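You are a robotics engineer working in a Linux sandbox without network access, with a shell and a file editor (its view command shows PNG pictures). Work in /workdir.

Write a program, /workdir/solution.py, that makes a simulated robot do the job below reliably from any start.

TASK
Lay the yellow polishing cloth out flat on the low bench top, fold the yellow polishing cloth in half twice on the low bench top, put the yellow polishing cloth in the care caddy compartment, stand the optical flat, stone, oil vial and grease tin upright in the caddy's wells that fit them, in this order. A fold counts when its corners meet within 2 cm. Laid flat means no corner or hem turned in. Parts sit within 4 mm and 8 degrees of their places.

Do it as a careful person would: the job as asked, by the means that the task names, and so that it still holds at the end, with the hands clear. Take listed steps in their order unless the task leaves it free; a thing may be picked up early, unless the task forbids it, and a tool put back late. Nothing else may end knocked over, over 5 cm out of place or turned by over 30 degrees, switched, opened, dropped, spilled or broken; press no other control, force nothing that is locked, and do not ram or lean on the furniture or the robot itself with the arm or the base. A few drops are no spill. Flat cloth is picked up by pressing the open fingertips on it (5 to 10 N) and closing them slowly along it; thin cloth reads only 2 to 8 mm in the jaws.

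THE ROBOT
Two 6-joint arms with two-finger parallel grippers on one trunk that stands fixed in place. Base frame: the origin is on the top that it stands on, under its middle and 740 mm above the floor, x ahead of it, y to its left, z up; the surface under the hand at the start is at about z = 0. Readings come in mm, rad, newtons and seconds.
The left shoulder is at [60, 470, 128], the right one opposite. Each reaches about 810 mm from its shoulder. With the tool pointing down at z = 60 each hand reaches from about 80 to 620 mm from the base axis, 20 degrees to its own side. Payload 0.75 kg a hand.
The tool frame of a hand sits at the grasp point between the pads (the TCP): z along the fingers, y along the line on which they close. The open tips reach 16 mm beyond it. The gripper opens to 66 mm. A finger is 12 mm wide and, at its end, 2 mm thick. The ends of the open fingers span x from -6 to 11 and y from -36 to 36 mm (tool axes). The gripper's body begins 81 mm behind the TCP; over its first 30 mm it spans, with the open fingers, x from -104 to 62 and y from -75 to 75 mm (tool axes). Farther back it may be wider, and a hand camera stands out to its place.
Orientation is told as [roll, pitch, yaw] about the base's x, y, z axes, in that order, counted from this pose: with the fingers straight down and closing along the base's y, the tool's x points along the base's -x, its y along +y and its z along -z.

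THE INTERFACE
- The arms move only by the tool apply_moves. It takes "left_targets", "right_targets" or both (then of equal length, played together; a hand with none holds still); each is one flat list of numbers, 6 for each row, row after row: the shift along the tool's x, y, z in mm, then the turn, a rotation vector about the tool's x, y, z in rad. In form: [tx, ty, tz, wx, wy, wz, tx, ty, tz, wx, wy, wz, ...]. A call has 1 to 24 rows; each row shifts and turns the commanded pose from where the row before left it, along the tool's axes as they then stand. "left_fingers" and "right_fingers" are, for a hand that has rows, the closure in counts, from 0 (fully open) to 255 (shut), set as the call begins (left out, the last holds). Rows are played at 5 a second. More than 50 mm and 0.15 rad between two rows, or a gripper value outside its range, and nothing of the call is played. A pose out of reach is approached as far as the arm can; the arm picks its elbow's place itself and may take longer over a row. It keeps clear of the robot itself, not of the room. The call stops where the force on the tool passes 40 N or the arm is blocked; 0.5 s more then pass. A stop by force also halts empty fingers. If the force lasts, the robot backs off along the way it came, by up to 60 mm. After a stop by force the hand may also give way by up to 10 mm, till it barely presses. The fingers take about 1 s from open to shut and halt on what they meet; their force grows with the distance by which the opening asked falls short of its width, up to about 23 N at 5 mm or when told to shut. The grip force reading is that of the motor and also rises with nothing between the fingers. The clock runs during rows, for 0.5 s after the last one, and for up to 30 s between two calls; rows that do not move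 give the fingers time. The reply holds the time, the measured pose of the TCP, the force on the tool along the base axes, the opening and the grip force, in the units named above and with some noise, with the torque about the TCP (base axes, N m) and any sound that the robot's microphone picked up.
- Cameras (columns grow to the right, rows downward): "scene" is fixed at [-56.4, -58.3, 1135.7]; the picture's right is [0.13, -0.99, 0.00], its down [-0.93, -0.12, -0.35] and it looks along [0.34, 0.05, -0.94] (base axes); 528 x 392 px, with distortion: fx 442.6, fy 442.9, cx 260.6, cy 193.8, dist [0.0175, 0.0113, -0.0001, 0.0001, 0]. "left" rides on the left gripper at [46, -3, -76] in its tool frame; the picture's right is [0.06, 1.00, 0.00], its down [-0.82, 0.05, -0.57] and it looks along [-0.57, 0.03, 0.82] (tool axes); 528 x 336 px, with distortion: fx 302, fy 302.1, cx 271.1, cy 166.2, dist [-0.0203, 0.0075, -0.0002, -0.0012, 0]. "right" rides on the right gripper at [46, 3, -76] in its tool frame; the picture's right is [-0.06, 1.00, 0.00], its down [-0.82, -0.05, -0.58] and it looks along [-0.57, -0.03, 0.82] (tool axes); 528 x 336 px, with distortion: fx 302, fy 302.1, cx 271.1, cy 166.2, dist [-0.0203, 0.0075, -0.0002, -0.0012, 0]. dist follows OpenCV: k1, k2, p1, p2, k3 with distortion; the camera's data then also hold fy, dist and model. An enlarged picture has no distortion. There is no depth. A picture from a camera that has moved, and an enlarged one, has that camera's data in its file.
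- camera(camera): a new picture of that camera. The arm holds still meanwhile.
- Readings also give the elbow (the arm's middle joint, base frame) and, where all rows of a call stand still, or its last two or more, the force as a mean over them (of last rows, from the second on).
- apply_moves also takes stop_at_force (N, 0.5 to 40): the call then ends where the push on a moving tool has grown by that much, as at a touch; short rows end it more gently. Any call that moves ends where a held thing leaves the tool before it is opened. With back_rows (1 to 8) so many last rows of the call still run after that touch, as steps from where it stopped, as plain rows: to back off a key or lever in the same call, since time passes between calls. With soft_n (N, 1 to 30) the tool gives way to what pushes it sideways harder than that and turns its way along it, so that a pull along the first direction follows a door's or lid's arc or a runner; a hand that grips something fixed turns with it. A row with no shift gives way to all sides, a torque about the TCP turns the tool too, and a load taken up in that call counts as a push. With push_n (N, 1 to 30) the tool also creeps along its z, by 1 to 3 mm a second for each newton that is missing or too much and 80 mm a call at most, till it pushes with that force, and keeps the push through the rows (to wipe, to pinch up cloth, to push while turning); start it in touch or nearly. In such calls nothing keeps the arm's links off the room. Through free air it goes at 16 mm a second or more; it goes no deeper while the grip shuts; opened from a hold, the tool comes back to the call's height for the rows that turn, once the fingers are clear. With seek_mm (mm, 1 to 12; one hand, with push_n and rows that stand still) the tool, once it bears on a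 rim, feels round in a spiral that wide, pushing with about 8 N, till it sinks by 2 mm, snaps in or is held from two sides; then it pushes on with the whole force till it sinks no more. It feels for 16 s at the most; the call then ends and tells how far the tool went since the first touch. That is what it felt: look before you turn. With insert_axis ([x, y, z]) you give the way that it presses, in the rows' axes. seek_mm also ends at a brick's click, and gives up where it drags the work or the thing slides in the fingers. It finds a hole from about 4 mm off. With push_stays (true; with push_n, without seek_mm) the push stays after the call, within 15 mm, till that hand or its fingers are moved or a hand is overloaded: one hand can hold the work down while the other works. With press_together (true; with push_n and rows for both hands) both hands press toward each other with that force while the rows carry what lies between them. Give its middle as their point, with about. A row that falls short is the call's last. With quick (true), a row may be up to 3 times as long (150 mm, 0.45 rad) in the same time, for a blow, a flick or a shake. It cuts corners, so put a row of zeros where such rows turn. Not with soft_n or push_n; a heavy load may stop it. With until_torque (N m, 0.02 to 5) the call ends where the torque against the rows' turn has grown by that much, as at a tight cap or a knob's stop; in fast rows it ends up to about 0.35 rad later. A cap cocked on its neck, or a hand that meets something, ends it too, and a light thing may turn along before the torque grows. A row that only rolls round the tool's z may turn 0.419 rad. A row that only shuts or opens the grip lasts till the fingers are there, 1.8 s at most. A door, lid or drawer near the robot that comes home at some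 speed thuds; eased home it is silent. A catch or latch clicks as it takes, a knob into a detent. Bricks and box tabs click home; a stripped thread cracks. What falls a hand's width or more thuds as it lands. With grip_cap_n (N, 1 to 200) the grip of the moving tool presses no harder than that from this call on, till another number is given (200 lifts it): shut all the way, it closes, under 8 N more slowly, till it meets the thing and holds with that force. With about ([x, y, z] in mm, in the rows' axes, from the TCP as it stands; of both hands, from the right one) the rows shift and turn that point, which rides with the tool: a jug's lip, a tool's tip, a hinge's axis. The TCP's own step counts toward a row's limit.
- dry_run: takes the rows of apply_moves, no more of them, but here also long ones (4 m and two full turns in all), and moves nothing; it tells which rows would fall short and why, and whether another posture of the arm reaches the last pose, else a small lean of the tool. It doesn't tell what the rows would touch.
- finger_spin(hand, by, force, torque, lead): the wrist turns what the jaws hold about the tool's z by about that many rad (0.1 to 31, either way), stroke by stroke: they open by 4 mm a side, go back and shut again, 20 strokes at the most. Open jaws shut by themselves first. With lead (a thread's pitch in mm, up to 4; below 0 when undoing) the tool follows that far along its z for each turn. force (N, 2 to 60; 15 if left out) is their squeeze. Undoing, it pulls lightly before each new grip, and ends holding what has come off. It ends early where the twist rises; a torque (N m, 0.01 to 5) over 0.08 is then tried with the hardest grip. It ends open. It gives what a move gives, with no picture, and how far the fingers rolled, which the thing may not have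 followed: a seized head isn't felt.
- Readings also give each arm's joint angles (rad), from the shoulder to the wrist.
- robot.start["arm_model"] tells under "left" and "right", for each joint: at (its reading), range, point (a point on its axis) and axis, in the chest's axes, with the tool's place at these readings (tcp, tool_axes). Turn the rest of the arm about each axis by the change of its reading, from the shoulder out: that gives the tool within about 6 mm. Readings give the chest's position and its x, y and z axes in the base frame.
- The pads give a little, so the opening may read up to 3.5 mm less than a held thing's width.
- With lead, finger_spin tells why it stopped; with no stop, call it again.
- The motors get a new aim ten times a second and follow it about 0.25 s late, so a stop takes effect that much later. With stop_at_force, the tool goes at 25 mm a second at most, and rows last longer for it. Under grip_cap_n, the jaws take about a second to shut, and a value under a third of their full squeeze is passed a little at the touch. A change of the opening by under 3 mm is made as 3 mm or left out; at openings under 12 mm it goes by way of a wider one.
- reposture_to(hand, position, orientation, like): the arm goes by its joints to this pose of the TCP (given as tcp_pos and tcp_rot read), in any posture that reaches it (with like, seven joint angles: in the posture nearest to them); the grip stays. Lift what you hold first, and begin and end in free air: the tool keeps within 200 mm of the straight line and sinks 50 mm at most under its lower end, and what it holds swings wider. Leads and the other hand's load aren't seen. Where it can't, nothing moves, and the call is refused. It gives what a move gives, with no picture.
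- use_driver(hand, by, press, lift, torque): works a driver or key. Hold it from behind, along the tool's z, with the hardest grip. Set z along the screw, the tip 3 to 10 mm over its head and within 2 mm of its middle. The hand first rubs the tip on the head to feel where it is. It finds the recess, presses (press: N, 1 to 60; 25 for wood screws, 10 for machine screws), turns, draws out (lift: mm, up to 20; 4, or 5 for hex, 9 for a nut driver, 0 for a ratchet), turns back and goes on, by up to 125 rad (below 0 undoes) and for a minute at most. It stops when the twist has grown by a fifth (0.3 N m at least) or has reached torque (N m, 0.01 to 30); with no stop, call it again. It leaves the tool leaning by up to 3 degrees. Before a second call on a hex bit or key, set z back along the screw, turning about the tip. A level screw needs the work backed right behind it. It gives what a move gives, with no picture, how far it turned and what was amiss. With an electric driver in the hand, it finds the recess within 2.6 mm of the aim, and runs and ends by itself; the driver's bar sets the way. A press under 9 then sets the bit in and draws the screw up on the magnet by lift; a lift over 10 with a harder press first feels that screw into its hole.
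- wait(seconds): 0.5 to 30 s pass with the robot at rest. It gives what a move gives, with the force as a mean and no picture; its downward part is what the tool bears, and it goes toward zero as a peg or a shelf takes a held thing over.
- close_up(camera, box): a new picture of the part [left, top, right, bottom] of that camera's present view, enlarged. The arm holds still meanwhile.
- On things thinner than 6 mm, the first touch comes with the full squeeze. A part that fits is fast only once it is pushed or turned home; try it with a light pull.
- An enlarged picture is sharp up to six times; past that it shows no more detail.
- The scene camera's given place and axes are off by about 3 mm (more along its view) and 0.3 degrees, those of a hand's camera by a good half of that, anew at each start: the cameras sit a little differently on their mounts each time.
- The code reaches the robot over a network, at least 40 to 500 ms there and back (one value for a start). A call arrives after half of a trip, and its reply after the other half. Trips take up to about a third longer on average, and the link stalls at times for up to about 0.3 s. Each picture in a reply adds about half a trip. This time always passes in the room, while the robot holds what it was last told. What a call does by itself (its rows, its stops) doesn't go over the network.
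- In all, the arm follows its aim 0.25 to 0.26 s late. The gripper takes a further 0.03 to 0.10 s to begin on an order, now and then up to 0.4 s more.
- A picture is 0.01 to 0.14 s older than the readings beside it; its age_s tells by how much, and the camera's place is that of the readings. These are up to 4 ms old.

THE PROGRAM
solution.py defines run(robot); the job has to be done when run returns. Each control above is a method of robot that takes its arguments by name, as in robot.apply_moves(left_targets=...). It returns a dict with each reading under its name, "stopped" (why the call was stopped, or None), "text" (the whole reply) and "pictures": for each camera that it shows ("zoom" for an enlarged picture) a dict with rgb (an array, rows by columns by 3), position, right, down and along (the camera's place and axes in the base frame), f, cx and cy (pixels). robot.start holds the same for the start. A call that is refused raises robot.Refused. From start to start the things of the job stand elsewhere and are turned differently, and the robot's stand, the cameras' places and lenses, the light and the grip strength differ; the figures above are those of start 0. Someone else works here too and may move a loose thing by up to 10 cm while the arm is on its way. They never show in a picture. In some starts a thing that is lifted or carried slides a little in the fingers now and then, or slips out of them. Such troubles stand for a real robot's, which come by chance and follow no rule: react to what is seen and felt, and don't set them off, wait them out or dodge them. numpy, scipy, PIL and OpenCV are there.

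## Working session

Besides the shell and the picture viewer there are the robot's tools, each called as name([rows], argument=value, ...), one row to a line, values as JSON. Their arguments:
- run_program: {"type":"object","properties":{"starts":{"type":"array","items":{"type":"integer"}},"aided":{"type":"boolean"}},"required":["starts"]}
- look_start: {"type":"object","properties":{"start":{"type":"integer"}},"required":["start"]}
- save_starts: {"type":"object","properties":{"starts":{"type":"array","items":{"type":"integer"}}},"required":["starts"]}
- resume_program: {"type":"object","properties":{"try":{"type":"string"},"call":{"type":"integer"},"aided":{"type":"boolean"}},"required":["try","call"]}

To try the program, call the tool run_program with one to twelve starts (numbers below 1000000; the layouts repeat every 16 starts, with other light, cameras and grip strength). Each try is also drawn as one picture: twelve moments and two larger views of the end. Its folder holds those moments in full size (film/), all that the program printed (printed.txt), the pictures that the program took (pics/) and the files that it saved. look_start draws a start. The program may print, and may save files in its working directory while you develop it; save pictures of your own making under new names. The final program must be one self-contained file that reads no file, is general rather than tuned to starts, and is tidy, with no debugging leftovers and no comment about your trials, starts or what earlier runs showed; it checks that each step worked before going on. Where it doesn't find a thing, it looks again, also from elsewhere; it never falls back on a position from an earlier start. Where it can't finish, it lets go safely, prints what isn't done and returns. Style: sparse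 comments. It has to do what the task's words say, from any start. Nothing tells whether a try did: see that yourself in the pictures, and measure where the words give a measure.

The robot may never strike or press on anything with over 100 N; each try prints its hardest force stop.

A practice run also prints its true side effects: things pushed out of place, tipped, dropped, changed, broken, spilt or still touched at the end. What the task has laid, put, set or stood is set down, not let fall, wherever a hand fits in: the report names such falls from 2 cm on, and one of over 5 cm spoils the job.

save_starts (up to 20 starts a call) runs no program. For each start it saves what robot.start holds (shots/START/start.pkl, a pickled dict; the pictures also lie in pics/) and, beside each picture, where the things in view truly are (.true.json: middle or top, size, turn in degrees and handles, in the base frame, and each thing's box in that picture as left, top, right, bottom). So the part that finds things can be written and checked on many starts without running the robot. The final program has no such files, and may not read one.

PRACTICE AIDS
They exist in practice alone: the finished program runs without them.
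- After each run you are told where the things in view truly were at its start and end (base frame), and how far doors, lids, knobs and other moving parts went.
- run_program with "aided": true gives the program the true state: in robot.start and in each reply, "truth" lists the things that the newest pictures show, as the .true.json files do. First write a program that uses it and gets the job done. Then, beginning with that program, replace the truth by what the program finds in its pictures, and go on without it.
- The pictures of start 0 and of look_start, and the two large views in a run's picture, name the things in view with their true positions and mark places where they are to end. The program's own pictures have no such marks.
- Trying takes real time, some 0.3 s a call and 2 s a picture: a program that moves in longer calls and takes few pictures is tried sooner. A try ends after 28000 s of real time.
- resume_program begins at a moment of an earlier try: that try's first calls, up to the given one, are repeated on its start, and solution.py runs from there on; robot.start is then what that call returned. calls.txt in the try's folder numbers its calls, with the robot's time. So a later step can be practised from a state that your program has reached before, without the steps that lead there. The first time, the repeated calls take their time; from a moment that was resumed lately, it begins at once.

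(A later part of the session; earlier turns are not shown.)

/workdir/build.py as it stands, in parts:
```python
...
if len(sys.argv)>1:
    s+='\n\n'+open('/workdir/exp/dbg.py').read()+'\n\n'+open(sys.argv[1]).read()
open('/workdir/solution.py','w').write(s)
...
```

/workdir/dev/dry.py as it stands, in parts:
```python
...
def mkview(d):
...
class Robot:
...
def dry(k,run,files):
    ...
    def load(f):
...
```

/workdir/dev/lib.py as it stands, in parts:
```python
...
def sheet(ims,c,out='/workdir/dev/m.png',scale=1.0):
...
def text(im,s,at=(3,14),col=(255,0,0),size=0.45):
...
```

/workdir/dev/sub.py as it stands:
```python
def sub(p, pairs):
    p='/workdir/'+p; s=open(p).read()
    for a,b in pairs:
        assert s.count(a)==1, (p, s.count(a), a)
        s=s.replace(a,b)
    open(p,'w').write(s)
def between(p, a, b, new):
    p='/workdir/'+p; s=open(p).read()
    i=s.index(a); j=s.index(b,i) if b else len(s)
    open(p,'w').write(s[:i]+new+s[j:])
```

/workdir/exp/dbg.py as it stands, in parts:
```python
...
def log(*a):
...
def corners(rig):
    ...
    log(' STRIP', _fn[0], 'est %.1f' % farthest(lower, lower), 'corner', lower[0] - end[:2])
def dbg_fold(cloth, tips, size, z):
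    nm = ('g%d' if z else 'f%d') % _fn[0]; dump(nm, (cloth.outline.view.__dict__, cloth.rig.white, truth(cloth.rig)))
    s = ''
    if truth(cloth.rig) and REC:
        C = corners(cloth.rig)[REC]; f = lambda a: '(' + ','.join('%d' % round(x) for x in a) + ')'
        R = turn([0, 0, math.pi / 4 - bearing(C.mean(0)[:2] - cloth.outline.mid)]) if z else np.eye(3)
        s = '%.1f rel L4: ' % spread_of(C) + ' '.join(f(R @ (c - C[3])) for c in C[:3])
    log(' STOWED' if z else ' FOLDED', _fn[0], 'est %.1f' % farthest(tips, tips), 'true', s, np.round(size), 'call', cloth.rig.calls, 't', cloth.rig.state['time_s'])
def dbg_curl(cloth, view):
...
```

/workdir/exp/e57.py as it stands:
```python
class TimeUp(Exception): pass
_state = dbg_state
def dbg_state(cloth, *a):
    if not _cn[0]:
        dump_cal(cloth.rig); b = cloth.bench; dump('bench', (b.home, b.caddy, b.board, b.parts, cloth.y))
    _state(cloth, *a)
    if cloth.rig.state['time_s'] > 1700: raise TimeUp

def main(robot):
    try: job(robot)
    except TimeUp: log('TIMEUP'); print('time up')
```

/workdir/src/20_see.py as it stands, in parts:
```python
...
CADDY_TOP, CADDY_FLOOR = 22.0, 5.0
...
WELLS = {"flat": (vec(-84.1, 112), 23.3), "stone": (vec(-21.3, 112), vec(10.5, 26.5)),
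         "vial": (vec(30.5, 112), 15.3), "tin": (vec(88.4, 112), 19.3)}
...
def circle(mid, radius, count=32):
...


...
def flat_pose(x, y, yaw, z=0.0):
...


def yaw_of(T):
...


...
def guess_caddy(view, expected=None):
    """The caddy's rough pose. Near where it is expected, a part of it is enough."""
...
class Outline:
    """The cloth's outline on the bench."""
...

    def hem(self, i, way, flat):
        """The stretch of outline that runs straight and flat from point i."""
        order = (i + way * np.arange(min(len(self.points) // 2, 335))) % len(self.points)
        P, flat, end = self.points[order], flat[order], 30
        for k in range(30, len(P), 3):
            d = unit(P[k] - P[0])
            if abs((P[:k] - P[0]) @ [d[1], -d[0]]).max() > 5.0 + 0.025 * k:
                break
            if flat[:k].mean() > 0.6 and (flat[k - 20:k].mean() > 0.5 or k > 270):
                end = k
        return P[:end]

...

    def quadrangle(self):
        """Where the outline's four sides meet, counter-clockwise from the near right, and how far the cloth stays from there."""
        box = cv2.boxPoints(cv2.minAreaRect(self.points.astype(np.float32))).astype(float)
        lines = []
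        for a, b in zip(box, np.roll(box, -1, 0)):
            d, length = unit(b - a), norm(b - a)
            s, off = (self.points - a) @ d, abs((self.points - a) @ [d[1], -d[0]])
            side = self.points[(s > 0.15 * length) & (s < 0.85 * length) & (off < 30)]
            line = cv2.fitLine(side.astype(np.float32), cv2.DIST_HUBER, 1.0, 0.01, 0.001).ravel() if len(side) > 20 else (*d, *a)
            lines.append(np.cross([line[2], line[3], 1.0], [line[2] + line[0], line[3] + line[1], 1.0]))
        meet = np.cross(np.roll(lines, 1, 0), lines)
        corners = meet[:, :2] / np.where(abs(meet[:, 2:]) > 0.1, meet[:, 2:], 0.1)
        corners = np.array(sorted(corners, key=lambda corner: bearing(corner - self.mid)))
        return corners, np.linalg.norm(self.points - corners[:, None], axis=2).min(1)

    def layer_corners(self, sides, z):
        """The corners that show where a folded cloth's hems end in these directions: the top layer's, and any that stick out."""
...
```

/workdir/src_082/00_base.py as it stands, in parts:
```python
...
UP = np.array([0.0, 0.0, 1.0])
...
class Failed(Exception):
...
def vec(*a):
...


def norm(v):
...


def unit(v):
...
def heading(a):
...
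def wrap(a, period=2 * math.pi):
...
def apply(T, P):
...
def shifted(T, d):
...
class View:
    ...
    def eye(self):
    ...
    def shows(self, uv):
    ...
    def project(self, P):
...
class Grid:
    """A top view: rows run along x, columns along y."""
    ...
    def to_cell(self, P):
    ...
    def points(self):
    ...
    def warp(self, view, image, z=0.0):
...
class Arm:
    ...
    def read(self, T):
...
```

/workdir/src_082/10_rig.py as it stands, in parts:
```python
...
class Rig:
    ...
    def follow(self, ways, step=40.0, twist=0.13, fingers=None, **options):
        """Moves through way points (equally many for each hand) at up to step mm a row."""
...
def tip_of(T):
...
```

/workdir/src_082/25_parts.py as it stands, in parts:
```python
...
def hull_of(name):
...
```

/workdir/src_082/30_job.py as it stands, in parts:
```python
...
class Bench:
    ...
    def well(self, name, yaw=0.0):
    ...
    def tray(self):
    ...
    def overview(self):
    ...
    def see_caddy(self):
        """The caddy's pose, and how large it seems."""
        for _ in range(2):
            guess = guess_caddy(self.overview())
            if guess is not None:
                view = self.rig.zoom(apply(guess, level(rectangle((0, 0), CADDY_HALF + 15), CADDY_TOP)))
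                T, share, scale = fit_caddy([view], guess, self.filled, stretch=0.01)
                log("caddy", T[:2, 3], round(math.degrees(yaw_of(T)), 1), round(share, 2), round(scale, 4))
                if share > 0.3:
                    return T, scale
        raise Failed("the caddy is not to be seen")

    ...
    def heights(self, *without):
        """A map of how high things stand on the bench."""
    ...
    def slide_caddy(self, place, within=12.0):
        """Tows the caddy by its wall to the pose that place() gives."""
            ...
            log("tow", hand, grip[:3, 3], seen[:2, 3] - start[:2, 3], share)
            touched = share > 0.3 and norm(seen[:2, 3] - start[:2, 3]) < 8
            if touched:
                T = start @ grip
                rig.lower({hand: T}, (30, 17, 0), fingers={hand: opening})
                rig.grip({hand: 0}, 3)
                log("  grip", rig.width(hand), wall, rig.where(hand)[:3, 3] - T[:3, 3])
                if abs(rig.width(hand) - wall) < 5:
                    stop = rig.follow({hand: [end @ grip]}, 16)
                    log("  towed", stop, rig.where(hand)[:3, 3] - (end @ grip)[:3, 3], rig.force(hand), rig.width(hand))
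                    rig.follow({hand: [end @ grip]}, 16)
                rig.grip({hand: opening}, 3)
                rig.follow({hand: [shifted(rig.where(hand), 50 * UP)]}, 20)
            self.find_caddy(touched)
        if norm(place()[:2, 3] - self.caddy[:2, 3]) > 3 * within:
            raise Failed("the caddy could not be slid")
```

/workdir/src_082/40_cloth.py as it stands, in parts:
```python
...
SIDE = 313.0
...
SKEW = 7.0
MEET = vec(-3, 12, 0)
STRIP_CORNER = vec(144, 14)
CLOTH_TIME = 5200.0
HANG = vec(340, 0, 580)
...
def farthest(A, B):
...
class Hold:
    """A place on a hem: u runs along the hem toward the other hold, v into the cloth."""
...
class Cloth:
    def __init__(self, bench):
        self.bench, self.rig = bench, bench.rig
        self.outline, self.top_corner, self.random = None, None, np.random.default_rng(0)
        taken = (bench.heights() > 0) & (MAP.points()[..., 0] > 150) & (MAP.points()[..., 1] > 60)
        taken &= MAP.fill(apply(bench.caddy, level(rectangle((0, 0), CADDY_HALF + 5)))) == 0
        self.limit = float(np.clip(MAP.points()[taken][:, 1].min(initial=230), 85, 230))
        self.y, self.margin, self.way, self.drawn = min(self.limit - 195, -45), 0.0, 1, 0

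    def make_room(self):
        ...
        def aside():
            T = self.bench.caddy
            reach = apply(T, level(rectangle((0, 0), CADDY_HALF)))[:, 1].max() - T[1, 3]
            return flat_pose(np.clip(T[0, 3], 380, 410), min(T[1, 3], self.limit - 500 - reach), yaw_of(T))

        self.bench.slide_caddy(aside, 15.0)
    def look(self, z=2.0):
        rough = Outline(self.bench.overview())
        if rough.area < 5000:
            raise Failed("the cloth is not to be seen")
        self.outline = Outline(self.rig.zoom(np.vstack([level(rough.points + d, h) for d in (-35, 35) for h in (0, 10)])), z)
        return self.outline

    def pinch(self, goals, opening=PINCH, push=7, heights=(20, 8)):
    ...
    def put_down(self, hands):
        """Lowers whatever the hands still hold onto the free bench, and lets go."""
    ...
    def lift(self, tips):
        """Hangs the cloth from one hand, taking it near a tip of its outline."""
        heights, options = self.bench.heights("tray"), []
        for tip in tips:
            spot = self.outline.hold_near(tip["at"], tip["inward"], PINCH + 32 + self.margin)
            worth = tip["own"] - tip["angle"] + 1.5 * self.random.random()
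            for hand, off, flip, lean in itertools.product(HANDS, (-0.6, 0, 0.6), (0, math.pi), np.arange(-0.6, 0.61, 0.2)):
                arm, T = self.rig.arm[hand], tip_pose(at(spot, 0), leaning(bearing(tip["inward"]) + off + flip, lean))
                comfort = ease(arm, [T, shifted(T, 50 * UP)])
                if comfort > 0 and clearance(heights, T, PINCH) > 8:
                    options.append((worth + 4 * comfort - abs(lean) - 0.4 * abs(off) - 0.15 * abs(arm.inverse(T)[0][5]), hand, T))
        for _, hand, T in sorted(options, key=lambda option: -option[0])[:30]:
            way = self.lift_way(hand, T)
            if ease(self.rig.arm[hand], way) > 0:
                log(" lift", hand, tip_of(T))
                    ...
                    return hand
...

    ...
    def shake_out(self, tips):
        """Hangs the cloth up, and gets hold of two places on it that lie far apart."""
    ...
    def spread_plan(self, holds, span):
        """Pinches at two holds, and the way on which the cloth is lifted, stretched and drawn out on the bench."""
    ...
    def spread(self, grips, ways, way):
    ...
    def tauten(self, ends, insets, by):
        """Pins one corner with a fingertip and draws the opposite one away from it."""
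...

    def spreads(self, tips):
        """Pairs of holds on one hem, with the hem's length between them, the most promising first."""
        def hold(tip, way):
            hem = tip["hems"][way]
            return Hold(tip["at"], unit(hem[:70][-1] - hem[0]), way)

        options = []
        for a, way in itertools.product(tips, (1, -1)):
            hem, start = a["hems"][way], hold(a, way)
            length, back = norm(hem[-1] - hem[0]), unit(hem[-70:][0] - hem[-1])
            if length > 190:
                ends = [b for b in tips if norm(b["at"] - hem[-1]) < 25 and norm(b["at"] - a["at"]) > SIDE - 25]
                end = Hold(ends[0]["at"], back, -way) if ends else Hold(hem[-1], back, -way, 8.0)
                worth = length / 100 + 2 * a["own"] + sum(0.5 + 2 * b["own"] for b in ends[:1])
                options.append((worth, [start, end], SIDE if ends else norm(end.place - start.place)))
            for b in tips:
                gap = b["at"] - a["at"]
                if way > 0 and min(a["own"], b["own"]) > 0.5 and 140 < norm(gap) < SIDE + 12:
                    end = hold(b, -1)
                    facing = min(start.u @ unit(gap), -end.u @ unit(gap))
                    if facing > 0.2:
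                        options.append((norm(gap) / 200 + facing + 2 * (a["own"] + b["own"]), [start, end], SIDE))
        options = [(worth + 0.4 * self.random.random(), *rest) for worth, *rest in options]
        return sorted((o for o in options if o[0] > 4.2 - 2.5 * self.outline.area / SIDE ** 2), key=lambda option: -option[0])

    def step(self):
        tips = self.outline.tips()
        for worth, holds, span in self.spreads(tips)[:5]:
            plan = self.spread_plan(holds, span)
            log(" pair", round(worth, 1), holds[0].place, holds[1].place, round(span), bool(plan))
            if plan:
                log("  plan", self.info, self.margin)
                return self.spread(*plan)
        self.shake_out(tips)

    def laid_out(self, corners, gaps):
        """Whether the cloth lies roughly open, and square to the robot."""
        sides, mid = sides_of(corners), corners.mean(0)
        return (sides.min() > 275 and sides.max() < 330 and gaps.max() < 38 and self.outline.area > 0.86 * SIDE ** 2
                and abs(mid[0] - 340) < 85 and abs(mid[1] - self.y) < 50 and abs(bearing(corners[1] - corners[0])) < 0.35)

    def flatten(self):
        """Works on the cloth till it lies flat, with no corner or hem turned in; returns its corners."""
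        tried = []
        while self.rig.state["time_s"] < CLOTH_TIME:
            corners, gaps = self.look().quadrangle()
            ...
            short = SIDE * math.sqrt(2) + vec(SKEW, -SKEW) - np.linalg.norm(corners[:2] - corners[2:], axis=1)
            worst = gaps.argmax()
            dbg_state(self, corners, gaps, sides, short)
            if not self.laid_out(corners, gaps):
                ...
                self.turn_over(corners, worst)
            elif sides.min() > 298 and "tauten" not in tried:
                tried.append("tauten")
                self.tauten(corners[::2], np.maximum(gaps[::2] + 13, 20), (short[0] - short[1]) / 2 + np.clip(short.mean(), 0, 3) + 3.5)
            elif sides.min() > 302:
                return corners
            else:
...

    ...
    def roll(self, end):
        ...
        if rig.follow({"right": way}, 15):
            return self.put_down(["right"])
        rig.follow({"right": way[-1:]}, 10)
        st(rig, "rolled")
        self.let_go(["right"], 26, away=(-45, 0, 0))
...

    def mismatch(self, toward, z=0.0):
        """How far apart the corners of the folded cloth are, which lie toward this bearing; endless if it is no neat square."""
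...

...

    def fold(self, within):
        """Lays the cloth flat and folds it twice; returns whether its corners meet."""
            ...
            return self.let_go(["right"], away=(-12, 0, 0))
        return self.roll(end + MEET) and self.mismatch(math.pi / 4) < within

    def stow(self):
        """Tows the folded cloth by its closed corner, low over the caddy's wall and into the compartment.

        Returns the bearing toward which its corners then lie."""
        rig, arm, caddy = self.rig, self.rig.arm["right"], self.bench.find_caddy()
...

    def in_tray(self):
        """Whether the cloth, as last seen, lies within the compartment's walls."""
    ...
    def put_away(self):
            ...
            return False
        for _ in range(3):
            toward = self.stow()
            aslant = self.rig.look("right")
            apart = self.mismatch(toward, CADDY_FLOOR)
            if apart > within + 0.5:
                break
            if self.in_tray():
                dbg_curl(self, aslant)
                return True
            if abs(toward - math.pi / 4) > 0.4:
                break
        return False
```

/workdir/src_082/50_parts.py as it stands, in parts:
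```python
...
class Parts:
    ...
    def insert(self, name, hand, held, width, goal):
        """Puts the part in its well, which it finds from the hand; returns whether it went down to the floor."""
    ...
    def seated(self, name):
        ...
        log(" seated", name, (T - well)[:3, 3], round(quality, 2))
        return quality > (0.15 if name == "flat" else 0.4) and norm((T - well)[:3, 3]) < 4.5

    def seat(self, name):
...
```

```bash
cd /workdir/dev; cat > ed.py <<'E'
from sub import *
sub('src/20_see.py',[('''    def quadrangle(self):''','''    def apex(self, way=0):
        """If the cloth lies doubled along a diagonal, the index of the point where its other two corners are.

        Of a blunt apex, way picks the end from which the outline is to be followed."""
        P = self.points
        a, b = P[4 * np.array(np.unravel_index(np.linalg.norm(P[::4, None] - P[::4], axis=2).argmax(), (len(P[::4]),) * 2))]
        along = unit(b - a)
        height = (P - a) @ [along[1], -along[0]]
        side = np.sign(height[abs(height).argmax()])
        if norm(b - a) < 340 or (side * height).max() < 110 or (side * height).min() < -70:
            return None
        return (side * (height + 0.5 * way * (P - a) @ along)).argmax()

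    def quadrangle(self):''')])
between('src/40_cloth.py','    def spreads(self, tips)','    def laid_out','''    def spreads(self, tips):
        """Pairs of holds on one hem, with the hem's length between them, the most promising first."""
        def hold(hem, way, skip=0.0):
            return Hold(hem[0], unit(hem[:70][-1] - hem[0]), way, skip)

        hems = [(a["hems"][way], way, a["own"]) for a in tips for way in (1, -1)]
        # Doubled hems cast shade as folds do, so the legs of a triangle are taken on trust.
        hems += [(self.outline.hem(self.outline.apex(way), way, np.ones(len(self.outline.points))), way, 0.7)
                 for way in (1, -1) if self.outline.apex() is not None]
        options = []
        for hem, way, own in hems:
            length, start, end = norm(hem[-1] - hem[0]), hold(hem, way), hold(hem[::-1], -way, 8.0)
            if length > 190:
                ends = [b for b in tips if norm(b["at"] - hem[-1]) < 25 and norm(b["at"] - hem[0]) > SIDE - 25]
                end = Hold(ends[0]["at"], end.u, -way) if ends else end
                worth = length / 100 + 2 * own + sum(0.5 + 2 * b["own"] for b in ends[:1])
                options.append((worth, [start, end], SIDE if ends else norm(end.place - start.place)))
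        for a, b in itertools.permutations(tips, 2):
            gap = b["at"] - a["at"]
            if min(a["own"], b["own"]) > 0.5 and 140 < norm(gap) < SIDE + 12:
                start, end = hold(a["hems"][1], 1), hold(b["hems"][-1], -1)
                facing = min(start.u @ unit(gap), -end.u @ unit(gap))
                if facing > 0.2:
                    options.append((norm(gap) / 200 + facing + 2 * (a["own"] + b["own"]), [start, end], SIDE))
        options = [(worth + 0.4 * self.random.random(), *rest) for worth, *rest in options]
        return sorted((o for o in options if o[0] > 4.2 - 2.5 * self.outline.area / SIDE ** 2), key=lambda option: -option[0])

    def step(self):
        """Spreads the cloth by a hem, or shakes it out if none shows or spreading has ceased to help."""
        tips, share = self.outline.tips(), self.outline.area / SIDE ** 2
        self.shares = self.shares[-3:] + [share]
        stuck = len(self.shares) == 4 and share < min(0.85, self.shares[0] + 0.08)
        for worth, holds, span in [] if stuck else self.spreads(tips)[:5]:
            plan = self.spread_plan(holds, span)
            log(" pair", round(worth, 1), holds[0].place, holds[1].place, round(span), bool(plan))
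            if plan:
                log("  plan", self.info, self.margin)
                return self.spread(*plan)
        self.shares = []
        self.shake_out(tips)

''')
sub('src/40_cloth.py',[
('MEET = vec(-3, 12, 0)\nSTRIP_CORNER = vec(144, 14)\n','MEET = vec(5, 6, 0)\nSTRIP_CORNER, DRAGGED = vec(144, 14), vec(-4, 5)\n'),
('self.outline, self.top_corner, self.random = None, None, np.random.default_rng(0)','self.outline, self.shares, self.random = None, [], np.random.default_rng(0)'),
('''        heights, options = self.bench.heights("tray"), []
        for tip in tips:
''','''        heights, apex, options = self.bench.heights("tray"), self.outline.apex(), []
        for tip in tips:
'''),
('''            worth = tip["own"] - tip["angle"] + 1.5 * self.random.random()
''','''            worth = tip["own"] - tip["angle"] if apex is None else -norm(tip["at"] - self.outline.points[apex]) / 100
            worth += 1.5 * self.random.random()
'''),
('''        tried = []
        while''','''        tried, self.shares = [], []
        while'''),
('''            elif sides.min() > 298 and "tauten" not in tried:
                tried.append("tauten")
                self.tauten(corners[::2], np.maximum(gaps[::2] + 13, 20), (short[0] - short[1]) / 2 + np.clip(short.mean(), 0, 3) + 3.5)
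            elif sides.min() > 302:
''','''            elif sides.min() > 298 and tried.count("tauten") < 1 + (shear > 2.4):
                tried.append("tauten")
                self.tauten(corners[::2], np.maximum(gaps[::2] + 13, 20), min(1.45 * shear, shear + 6) + np.clip(short.mean(), 0, 3) + 4)
            elif sides.min() > 299.5:
'''),
('''            worst = gaps.argmax()
''','''            shear, worst = (short[0] - short[1]) / 2, gaps.argmax()
'''),
('''            return flat_pose(np.clip(T[0, 3], 380, 410), min(T[1, 3], self.limit - 500 - reach), yaw_of(T))
''','''            x = np.clip(T[0, 3], 380, 410)
            edge = self.bench.out_of_view(vec(x, -800, CADDY_TOP)[None]) - 800
            return flat_pose(x, min(T[1, 3], max(self.limit - 500 - reach, edge - 45)), yaw_of(T))
'''),
('''        if rough.area < 5000:
            raise''','''        if rough.area < 5000:
            self.bench.bring_into_view()
            rough = Outline(self.bench.overview())
        if rough.area < 5000:
            raise'''),
])
between('src/40_cloth.py','    def mismatch(','    def fold(','''    def mismatch(self, toward, z=0.0, under=None):
        """How far apart the corners of the folded cloth are, which lie toward this bearing; endless if it is no neat square.

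        A top layer that overshoots hides the corners under it; under tells where those should be."""
        outline = self.look(z + 4)
        _, size, angle = cv2.minAreaRect(outline.points.astype(np.float32))
        first = toward - math.pi / 4
        first += wrap(math.radians(angle) - first, math.pi / 2)
        tips = outline.layer_corners([heading(first + a)[:2] for a in (0, math.pi / 2)], z + 5)
        dbg_fold(self, tips, size, z, under)
        if min(size) < 140 or outline.area < 0.22 * SIDE ** 2:
            return math.inf
        hidden = 0.0 if under is None else tips[:, 1].max() - under[:, 1].min()
        return max(farthest(tips, tips), hidden, 2 * max(size) - SIDE - 8)

''')
sub('src/40_cloth.py',[('self.mismatch(math.pi / 4) < within\n','self.mismatch(math.pi / 4, under=lower + DRAGGED) < within\n'),
('Returns the bearing toward which its corners then lie."""','Returns the bearing toward which its corners then lie, or None if it could not be picked up."""'),
('''            self.put_down(["right"])
            return yaw
''','''            return self.put_down(["right"])
''')])
between('src/40_cloth.py','''        for _ in range(3):
            toward = self.stow()''',None,'''        for _ in range(3):
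            toward = self.stow()
            if toward is not None or self.mismatch(math.pi / 4) > within:
                break
        if toward is None:
            return False
        moved = self.bench.bring_into_view()
        if self.mismatch(toward, CADDY_FLOOR) < within + 1.5 and self.in_tray():
            return True
        hand = moved and self.lift(self.outline.tips())
        if hand:
            self.put_down([hand])
        return False
''')
sub('src/30_job.py',[('''        for _ in range(2):
            guess = guess_caddy(self.overview())
''','''        for expected in (self.caddy, None, None):
            guess = guess_caddy(self.overview(), expected)
'''),('if share > 0.3:\n                    return T, scale','if share > 0.27:\n                    return T, scale'),
('''                    rig.follow({hand: [end @ grip]}, 16)
                rig.grip''','''                    rig.follow({hand: [end @ grip]}, 16)
                    self.caddy = end
                rig.grip'''),
('''            raise Failed("the caddy could not be slid")
''','''            raise Failed("the caddy could not be slid")

    def out_of_view(self, P):
        """How far to the left these points must move for the scene camera to see them all."""
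        scene = self.rig.scene
        return next((y for y in range(0, 600, 5) if scene.shows(scene.project(P + (0, y, 0))).all()), 0)

    def bring_into_view(self):
        """Tows the caddy to the left if its hollows are not all in the scene camera's picture; returns whether it had to."""
        def missing():
            tops = [apply(self.well(name), hull_of(name)) for name in WELLS]
            return self.out_of_view(np.vstack([self.tray() + CADDY_TOP * UP, *tops]))

        if not missing():
            return False
        self.slide_caddy(lambda: shifted(self.caddy, (0, missing() and missing() + 20, 0)))
        return True
''')])
sub('src/50_parts.py',[('''        return quality > (0.15 if name == "flat" else 0.4) and norm((T - well)[:3, 3]) < 4.5
''','''        # The dark flat hardly stands out from its well; if it does not show, the push to the floor has to tell.
        if name == "flat" and quality < 0.25:
            return True
        return quality > (0.25 if name == "flat" else 0.4) and norm((T - well)[:3, 3]) < 4.5
''')])
sub('exp/dbg.py',[('def dbg_fold(cloth, tips, size, z):','def dbg_fold(cloth, tips, size, z, under=None):'),
("np.round(size), 'call'","np.round(size), 'hidden', None if under is None else round(tips[:, 1].max() - under[:, 1].min(), 1), tips.round().astype(int).tolist(), 'call'")])
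E
python3 ed.py; cd ..; python3 build.py exp/e57.py; cd dev/tmp; cat > t2.py <<'E'
exec(open('/workdir/dev/dry.py').read())
sys.path.insert(0,'/workdir/dev')
from lib import sheet,text
ims=[]; n=0
for d in sorted(glob.glob('/workdir/runs/08[12]_start*')):
    L=open(d+'/log.txt').read()
    for f in sorted(glob.glob(d+'/c[0-9][0-9].pkl')):
        nm=f[len('/workdir/runs/'):-4]; seg=L.split('\n'+nm[-3:]+' area')[1].split('\n')[2:8]
        o=Outline(mkview(pickle.load(open(f,'rb'))[0]))
        if o.apex() is None or o.area>0.62*SIDE**2: continue
        n+=1
        if any(l.startswith(' pair') and 'True' in l for l in seg[:3]): continue
        rig,bench,cloth=dry(0,nm.split('/')[0],[nm]); bench.caddy=flat_pose(400,-520,0); cloth.look()
        g=Grid(o.mid-240,o.mid+240,1.6); im=g.warp(o.view,o.view.rgb,2); s='lift'
        for w in (-1,1): cv2.circle(im,tuple(g.to_cell(o.points[o.apex(w)]).astype(int).tolist()),4,(0,0,255),1)
        for worth,holds,span in cloth.spreads(o.tips())[:5]:
            plan=cloth.spread_plan(holds,span)
            if plan:
                s='%.1f %d'%(worth,span)
                for T in plan[0].values():
                    a,b=[tuple(g.to_cell(tip_of(T)+k*24*T[:3,1]).astype(int).tolist()) for k in (-1,1)]; cv2.line(im,a,b,(255,0,0),2)
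                break
        im=im[::-1,::-1].copy(); text(im,nm[9:]+' '+s); ims.append(im[:260])
print(n,len(ims)); sheet(ims[-36:],6)
E
python3 t2.py
```

```text
100 40
```

View /workdir/dev/m.png

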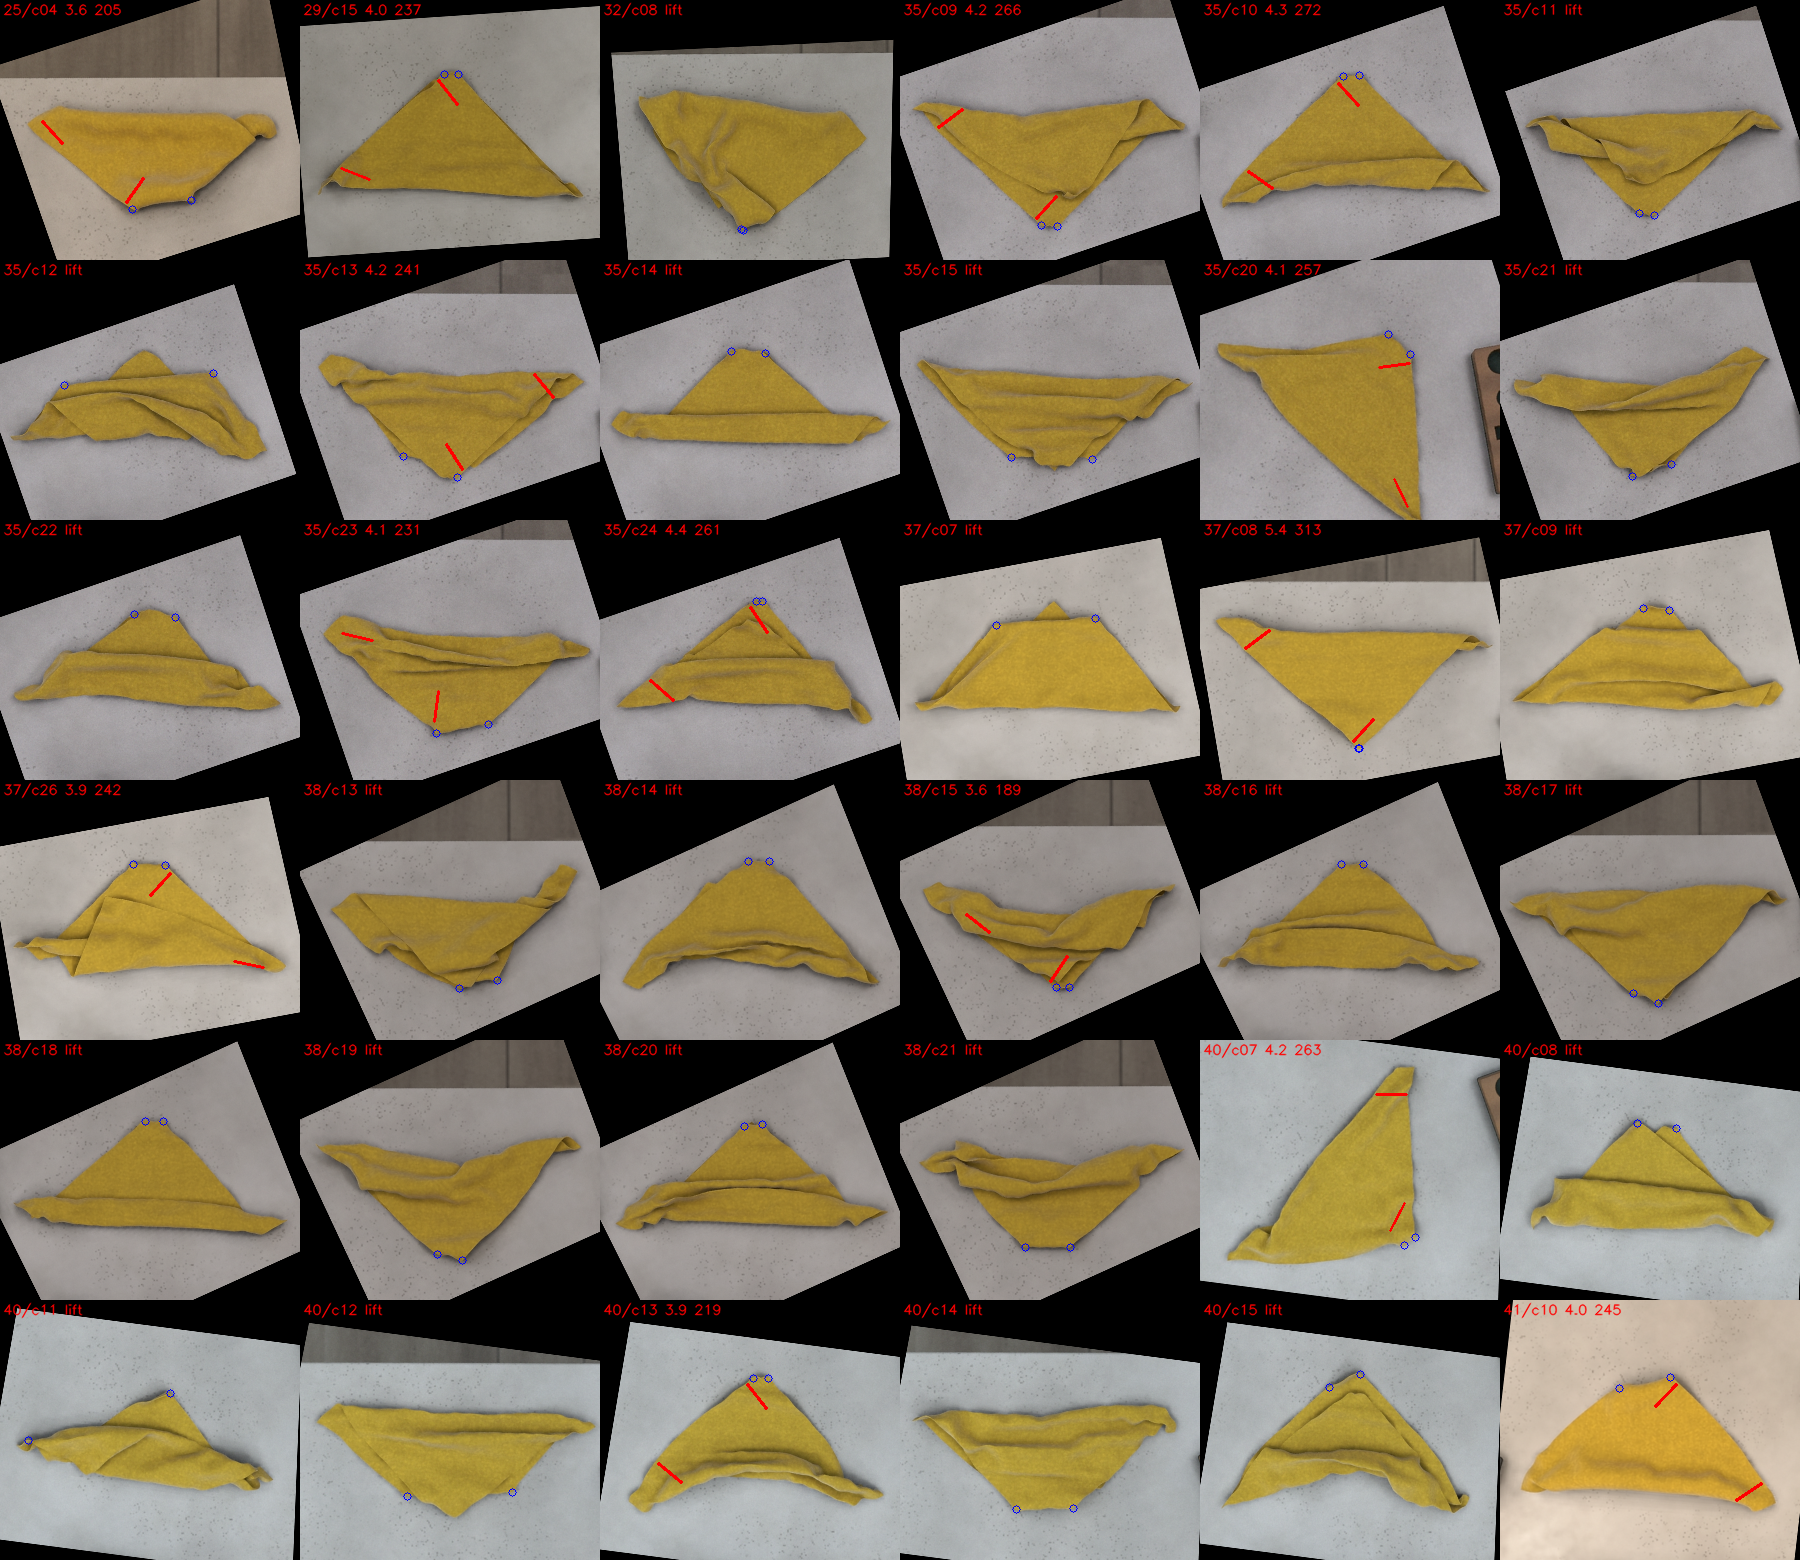

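```bash
cd /workdir/dev; cat > ed.py <<'E'
from sub import *
sub('src/20_see.py',[('def hem(self, i, way, flat):','def hem(self, i, way, flat, wobble=5.0):'),('.max() > 5.0 + 0.025 * k','.max() > wobble + 0.025 * k')])
sub('src/40_cloth.py',[('np.ones(len(self.outline.points))), way, 0.7)','np.ones(len(self.outline.points)), 10.0), way, 0.7)')])
E
python3 ed.py; cat > k7.py <<'E'
from lib import *
dia=lambda C:max(norm((a-b)[:2]) for a in C for b in C)
for run in ('081','082'):
  for d in sorted(glob.glob('../runs/%s_start*'%run)):
    for k in range(1,5):
        if not os.path.exists(d+'/f%d.pkl'%k): continue
        s=pickle.load(open(d+'/s%d.pkl'%k,'rb')); f=pickle.load(open(d+'/f%d.pkl'%k,'rb'))
        lower=Outline(mkview(s[0]),3.0).layer_corners(np.eye(2),3.0)+DRAGGED
        o=Outline(mkview(f[0]),4.0); _,size,angle=cv2.minAreaRect(o.points.astype(np.float32)); first=wrap(math.radians(angle),math.pi/2)
        tips=o.layer_corners([heading(first+a)[:2] for a in (0,math.pi/2)],5)
        t=dia(np.array(f[2]['cloth']['own_corners'])); e=farthest(tips,tips); h=tips[:,1].max()-lower[:,1].min(); sz=2*max(size)-SIDE-8
        acc=max(e,h,sz)<18.3
        print(run,d[-2:],k,'true %4.1f est %4.1f hidden %4.1f top-only %4.1f far %4.1f size %4.1f'%(t,e,h,tips[0,1]-lower[:,1].min(),farthest(tips,lower),sz),'acc' if acc else '   ','FALSE ACCEPT' if acc and t>20 else 'false reject' if not acc and t<18 else '')
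E
python3 k7.py; cd ..; python3 build.py exp/e57.py; cd dev/tmp; python3 t2.py
```

```text
081 16 1 true 18.8 est 19.3 hidden  9.7 top-only -6.1 far 11.3 size  7.0     
081 16 2 true 12.2 est 11.3 hidden  8.0 top-only  0.8 far 12.0 size  5.0 acc 
081 18 1 true 15.5 est 15.3 hidden 10.8 top-only -2.6 far 11.4 size  6.8 acc 
081 19 1 true 20.0 est 21.6 hidden  9.0 top-only -5.2 far 13.8 size 11.1     
081 19 2 true 18.7 est 17.2 hidden  7.2 top-only -9.6 far 13.0 size  5.0 acc 
081 19 3 true 11.0 est 10.4 hidden  6.0 top-only  0.4 far  9.2 size  5.3 acc 
081 20 1 true 16.6 est 11.6 hidden 11.9 top-only  0.5 far 12.0 size 17.0 acc 
081 21 1 true 17.5 est 18.7 hidden  9.8 top-only -5.5 far 11.1 size  7.0     false reject
081 21 2 true 15.0 est 15.8 hidden  5.9 top-only  1.5 far 11.9 size 11.0 acc 
081 22 1 true  7.2 est  7.3 hidden  4.1 top-only  4.0 far  6.1 size  1.0 acc 
081 23 1 true 23.3 est 21.6 hidden 12.3 top-only -1.3 far 19.3 size 19.6     
081 23 2 true 19.7 est 20.2 hidden 11.5 top-only  4.9 far 14.8 size 18.2     
081 23 3 true 29.1 est 26.6 hidden 29.7 top-only 11.0 far 35.1 size 22.2     
081 25 2 true 19.2 est 18.3 hidden 24.2 top-only  7.1 far 24.5 size  9.0     
081 25 3 true 19.8 est 17.1 hidden 25.9 top-only  9.0 far 26.1 size  2.9     
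081 27 1 true  9.2 est  3.8 hidden  8.6 top-only  8.6 far  8.6 size  2.7 acc 
081 28 1 true 17.5 est 19.2 hidden 21.4 top-only 13.4 far 39.2 size  4.1     false reject
081 28 2 true 44.9 est 29.7 hidden 26.3 top-only 26.3 far 30.9 size 27.7     
081 28 3 true 36.0 est 20.0 hidden 30.0 top-only 10.5 far 32.5 size 19.4     
081 29 1 true 16.1 est 13.0 hidden 17.8 top-only 17.8 far 19.3 size  5.9 acc 
081 29 2 true 18.4 est 18.0 hidden 15.9 top-only  2.1 far 17.7 size 15.3 acc 
081 30 1 true 14.6 est 12.5 hidden  5.6 top-only -5.7 far  7.9 size  9.0 acc 
082 32 1 true 17.7 est 18.9 hidden 16.6 top-only  0.1 far 19.2 size  9.7     false reject
082 32 2 true 26.2 est  2.8 hidden 18.1 top-only 18.1 far 18.8 size  8.7 acc FALSE ACCEPT
082 32 3 true 26.0 est 26.2 hidden 27.7 top-only 11.5 far 32.2 size 17.3     
082 33 1 true 16.5 est 12.9 hidden 27.0 top-only 25.2 far 33.4 size  0.7     false reject
082 34 1 true 10.0 est 10.7 hidden 10.8 top-only  8.3 far 16.6 size  7.7 acc 
082 35 1 true 43.0 est 43.2 hidden 45.9 top-only 24.4 far 69.8 size 41.9     
082 36 1 true 12.6 est 13.4 hidden 22.5 top-only 11.1 far 26.1 size 12.3     false reject
082 37 1 true 18.4 est 20.0 hidden 23.6 top-only 15.4 far 35.1 size  5.7     
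082 37 2 true 22.8 est 24.0 hidden 24.6 top-only  5.4 far 26.0 size  7.3     
082 38 1 true 29.4 est 13.6 hidden 25.2 top-only 16.8 far 28.6 size 18.6     
082 38 2 true 24.0 est 12.4 hidden 26.2 top-only 19.1 far 28.1 size 10.5     
082 39 1 true 33.1 est 32.0 hidden 28.7 top-only 12.0 far 31.8 size 21.2     
082 39 2 true 15.7 est 11.1 hidden 14.6 top-only 14.6 far 15.4 size 13.8 acc 
082 41 1 true 24.1 est 25.8 hidden 20.5 top-only  7.3 far 28.7 size 17.5     
082 41 2 true 23.0 est 14.1 hidden 29.7 top-only 21.3 far 31.4 size  5.1     
082 42 1 true 20.5 est 12.8 hidden 29.0 top-only 16.9 far 31.3 size 16.3     
082 43 1 true  8.6 est  2.4 hidden  7.8 top-only  7.8 far  8.6 size  7.0 acc 
100 40
```

```bash
cd /workdir; wc -l src/*.py; cat build.py; cat exp/e57.py; cat src/60_run.py
```

```text
   285 src/00_base.py
   307 src/10_rig.py
   320 src/20_see.py
   220 src/25_parts.py
   249 src/30_job.py
   603 src/40_cloth.py
   327 src/50_parts.py
    76 src/60_run.py
  2387 total
import sys,glob
parts=sorted(glob.glob('/workdir/src/*.py'))
s=''.join(open(p).read() for p in parts)
if len(sys.argv)>1:
    s+='\n\n'+open('/workdir/exp/dbg.py').read()+'\n\n'+open(sys.argv[1]).read()
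open('/workdir/solution.py','w').write(s)
compile(s,'solution.py','exec')
class TimeUp(Exception): pass
_state = dbg_state
def dbg_state(cloth, *a):
    if not _cn[0]:
        dump_cal(cloth.rig); b = cloth.bench; dump('bench', (b.home, b.caddy, b.board, b.parts, cloth.y))
    _state(cloth, *a)
    if cloth.rig.state['time_s'] > 1700: raise TimeUp

def main(robot):
    try: job(robot)
    except TimeUp: log('TIMEUP'); print('time up')


# ---------------------------------------------------------------- the job

TROUBLE = (Failed, ValueError, IndexError, cv2.error)
GOALS = {"cloth": "cloth laid flat, folded and put in the compartment", **{name: name + " in its well" for name in PARTS},
         "caddy": "caddy in its place"}


def clear(rig, put_down):
    """Sets down whatever the hands hold, and takes them off the bench."""
    def back_off():
        for hand in HANDS:
            rig.grip({hand: FULL_OPEN}, 5)
            rig.call("apply_moves", **{hand + "_targets": [*(25 * rig.reading(hand)[2, :3]), 0, 0, 0] * 3})

    for way_out in (put_down, put_down, back_off):
        try:
            way_out()
            return rig.park()
        except TROUBLE as trouble:
            log("CLEAR", trouble)


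def persist(rig, step, tries, put_down=lambda: None):
    """Repeats a step, which returns False or raises Failed if it did not work."""
    reason = None
    for _ in range(tries):
        try:
            if step() is not False:
                return
            reason = "it did not come out right"
        except TROUBLE as trouble:
            dbg_trouble()
            reason = trouble
            clear(rig, put_down)
    raise Failed(reason)


def run(robot):
    rig = Rig(robot)
    bench = Bench(rig)
    parts, done = Parts(bench), set()

    def seat_all():
        for name in PARTS:
            if name not in done:
                persist(rig, lambda: parts.seat(name), 3, parts.abandon)
                done.add(name)
                dbg_done(rig, name)

    def bring_back():
        bench.slide_caddy(lambda: bench.home)
        done.add("caddy")
        if not cloth.still_stowed():
            done.discard("cloth")
        bench.filled = [name for name in bench.filled if parts.seated(name)]
        done.difference_update(set(PARTS) - set(bench.filled))

    try:
        persist(rig, bench.calibrate, 3)
        persist(rig, bench.survey, 3)
        cloth = Cloth(bench)
        persist(rig, cloth.put_away, 30, cloth.abandon)
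        done.add("cloth")
        dbg_done(rig, "cloth")
        try:
            seat_all()
        finally:
            persist(rig, bring_back, 3)
        seat_all()
        persist(rig, rig.park, 2)
    except Failed as failure:
        print("Stopped:", failure)
    undone = [words for key, words in GOALS.items() if key not in done]
    print("Not done: " + "; ".join(undone) if undone else "Done.")
```

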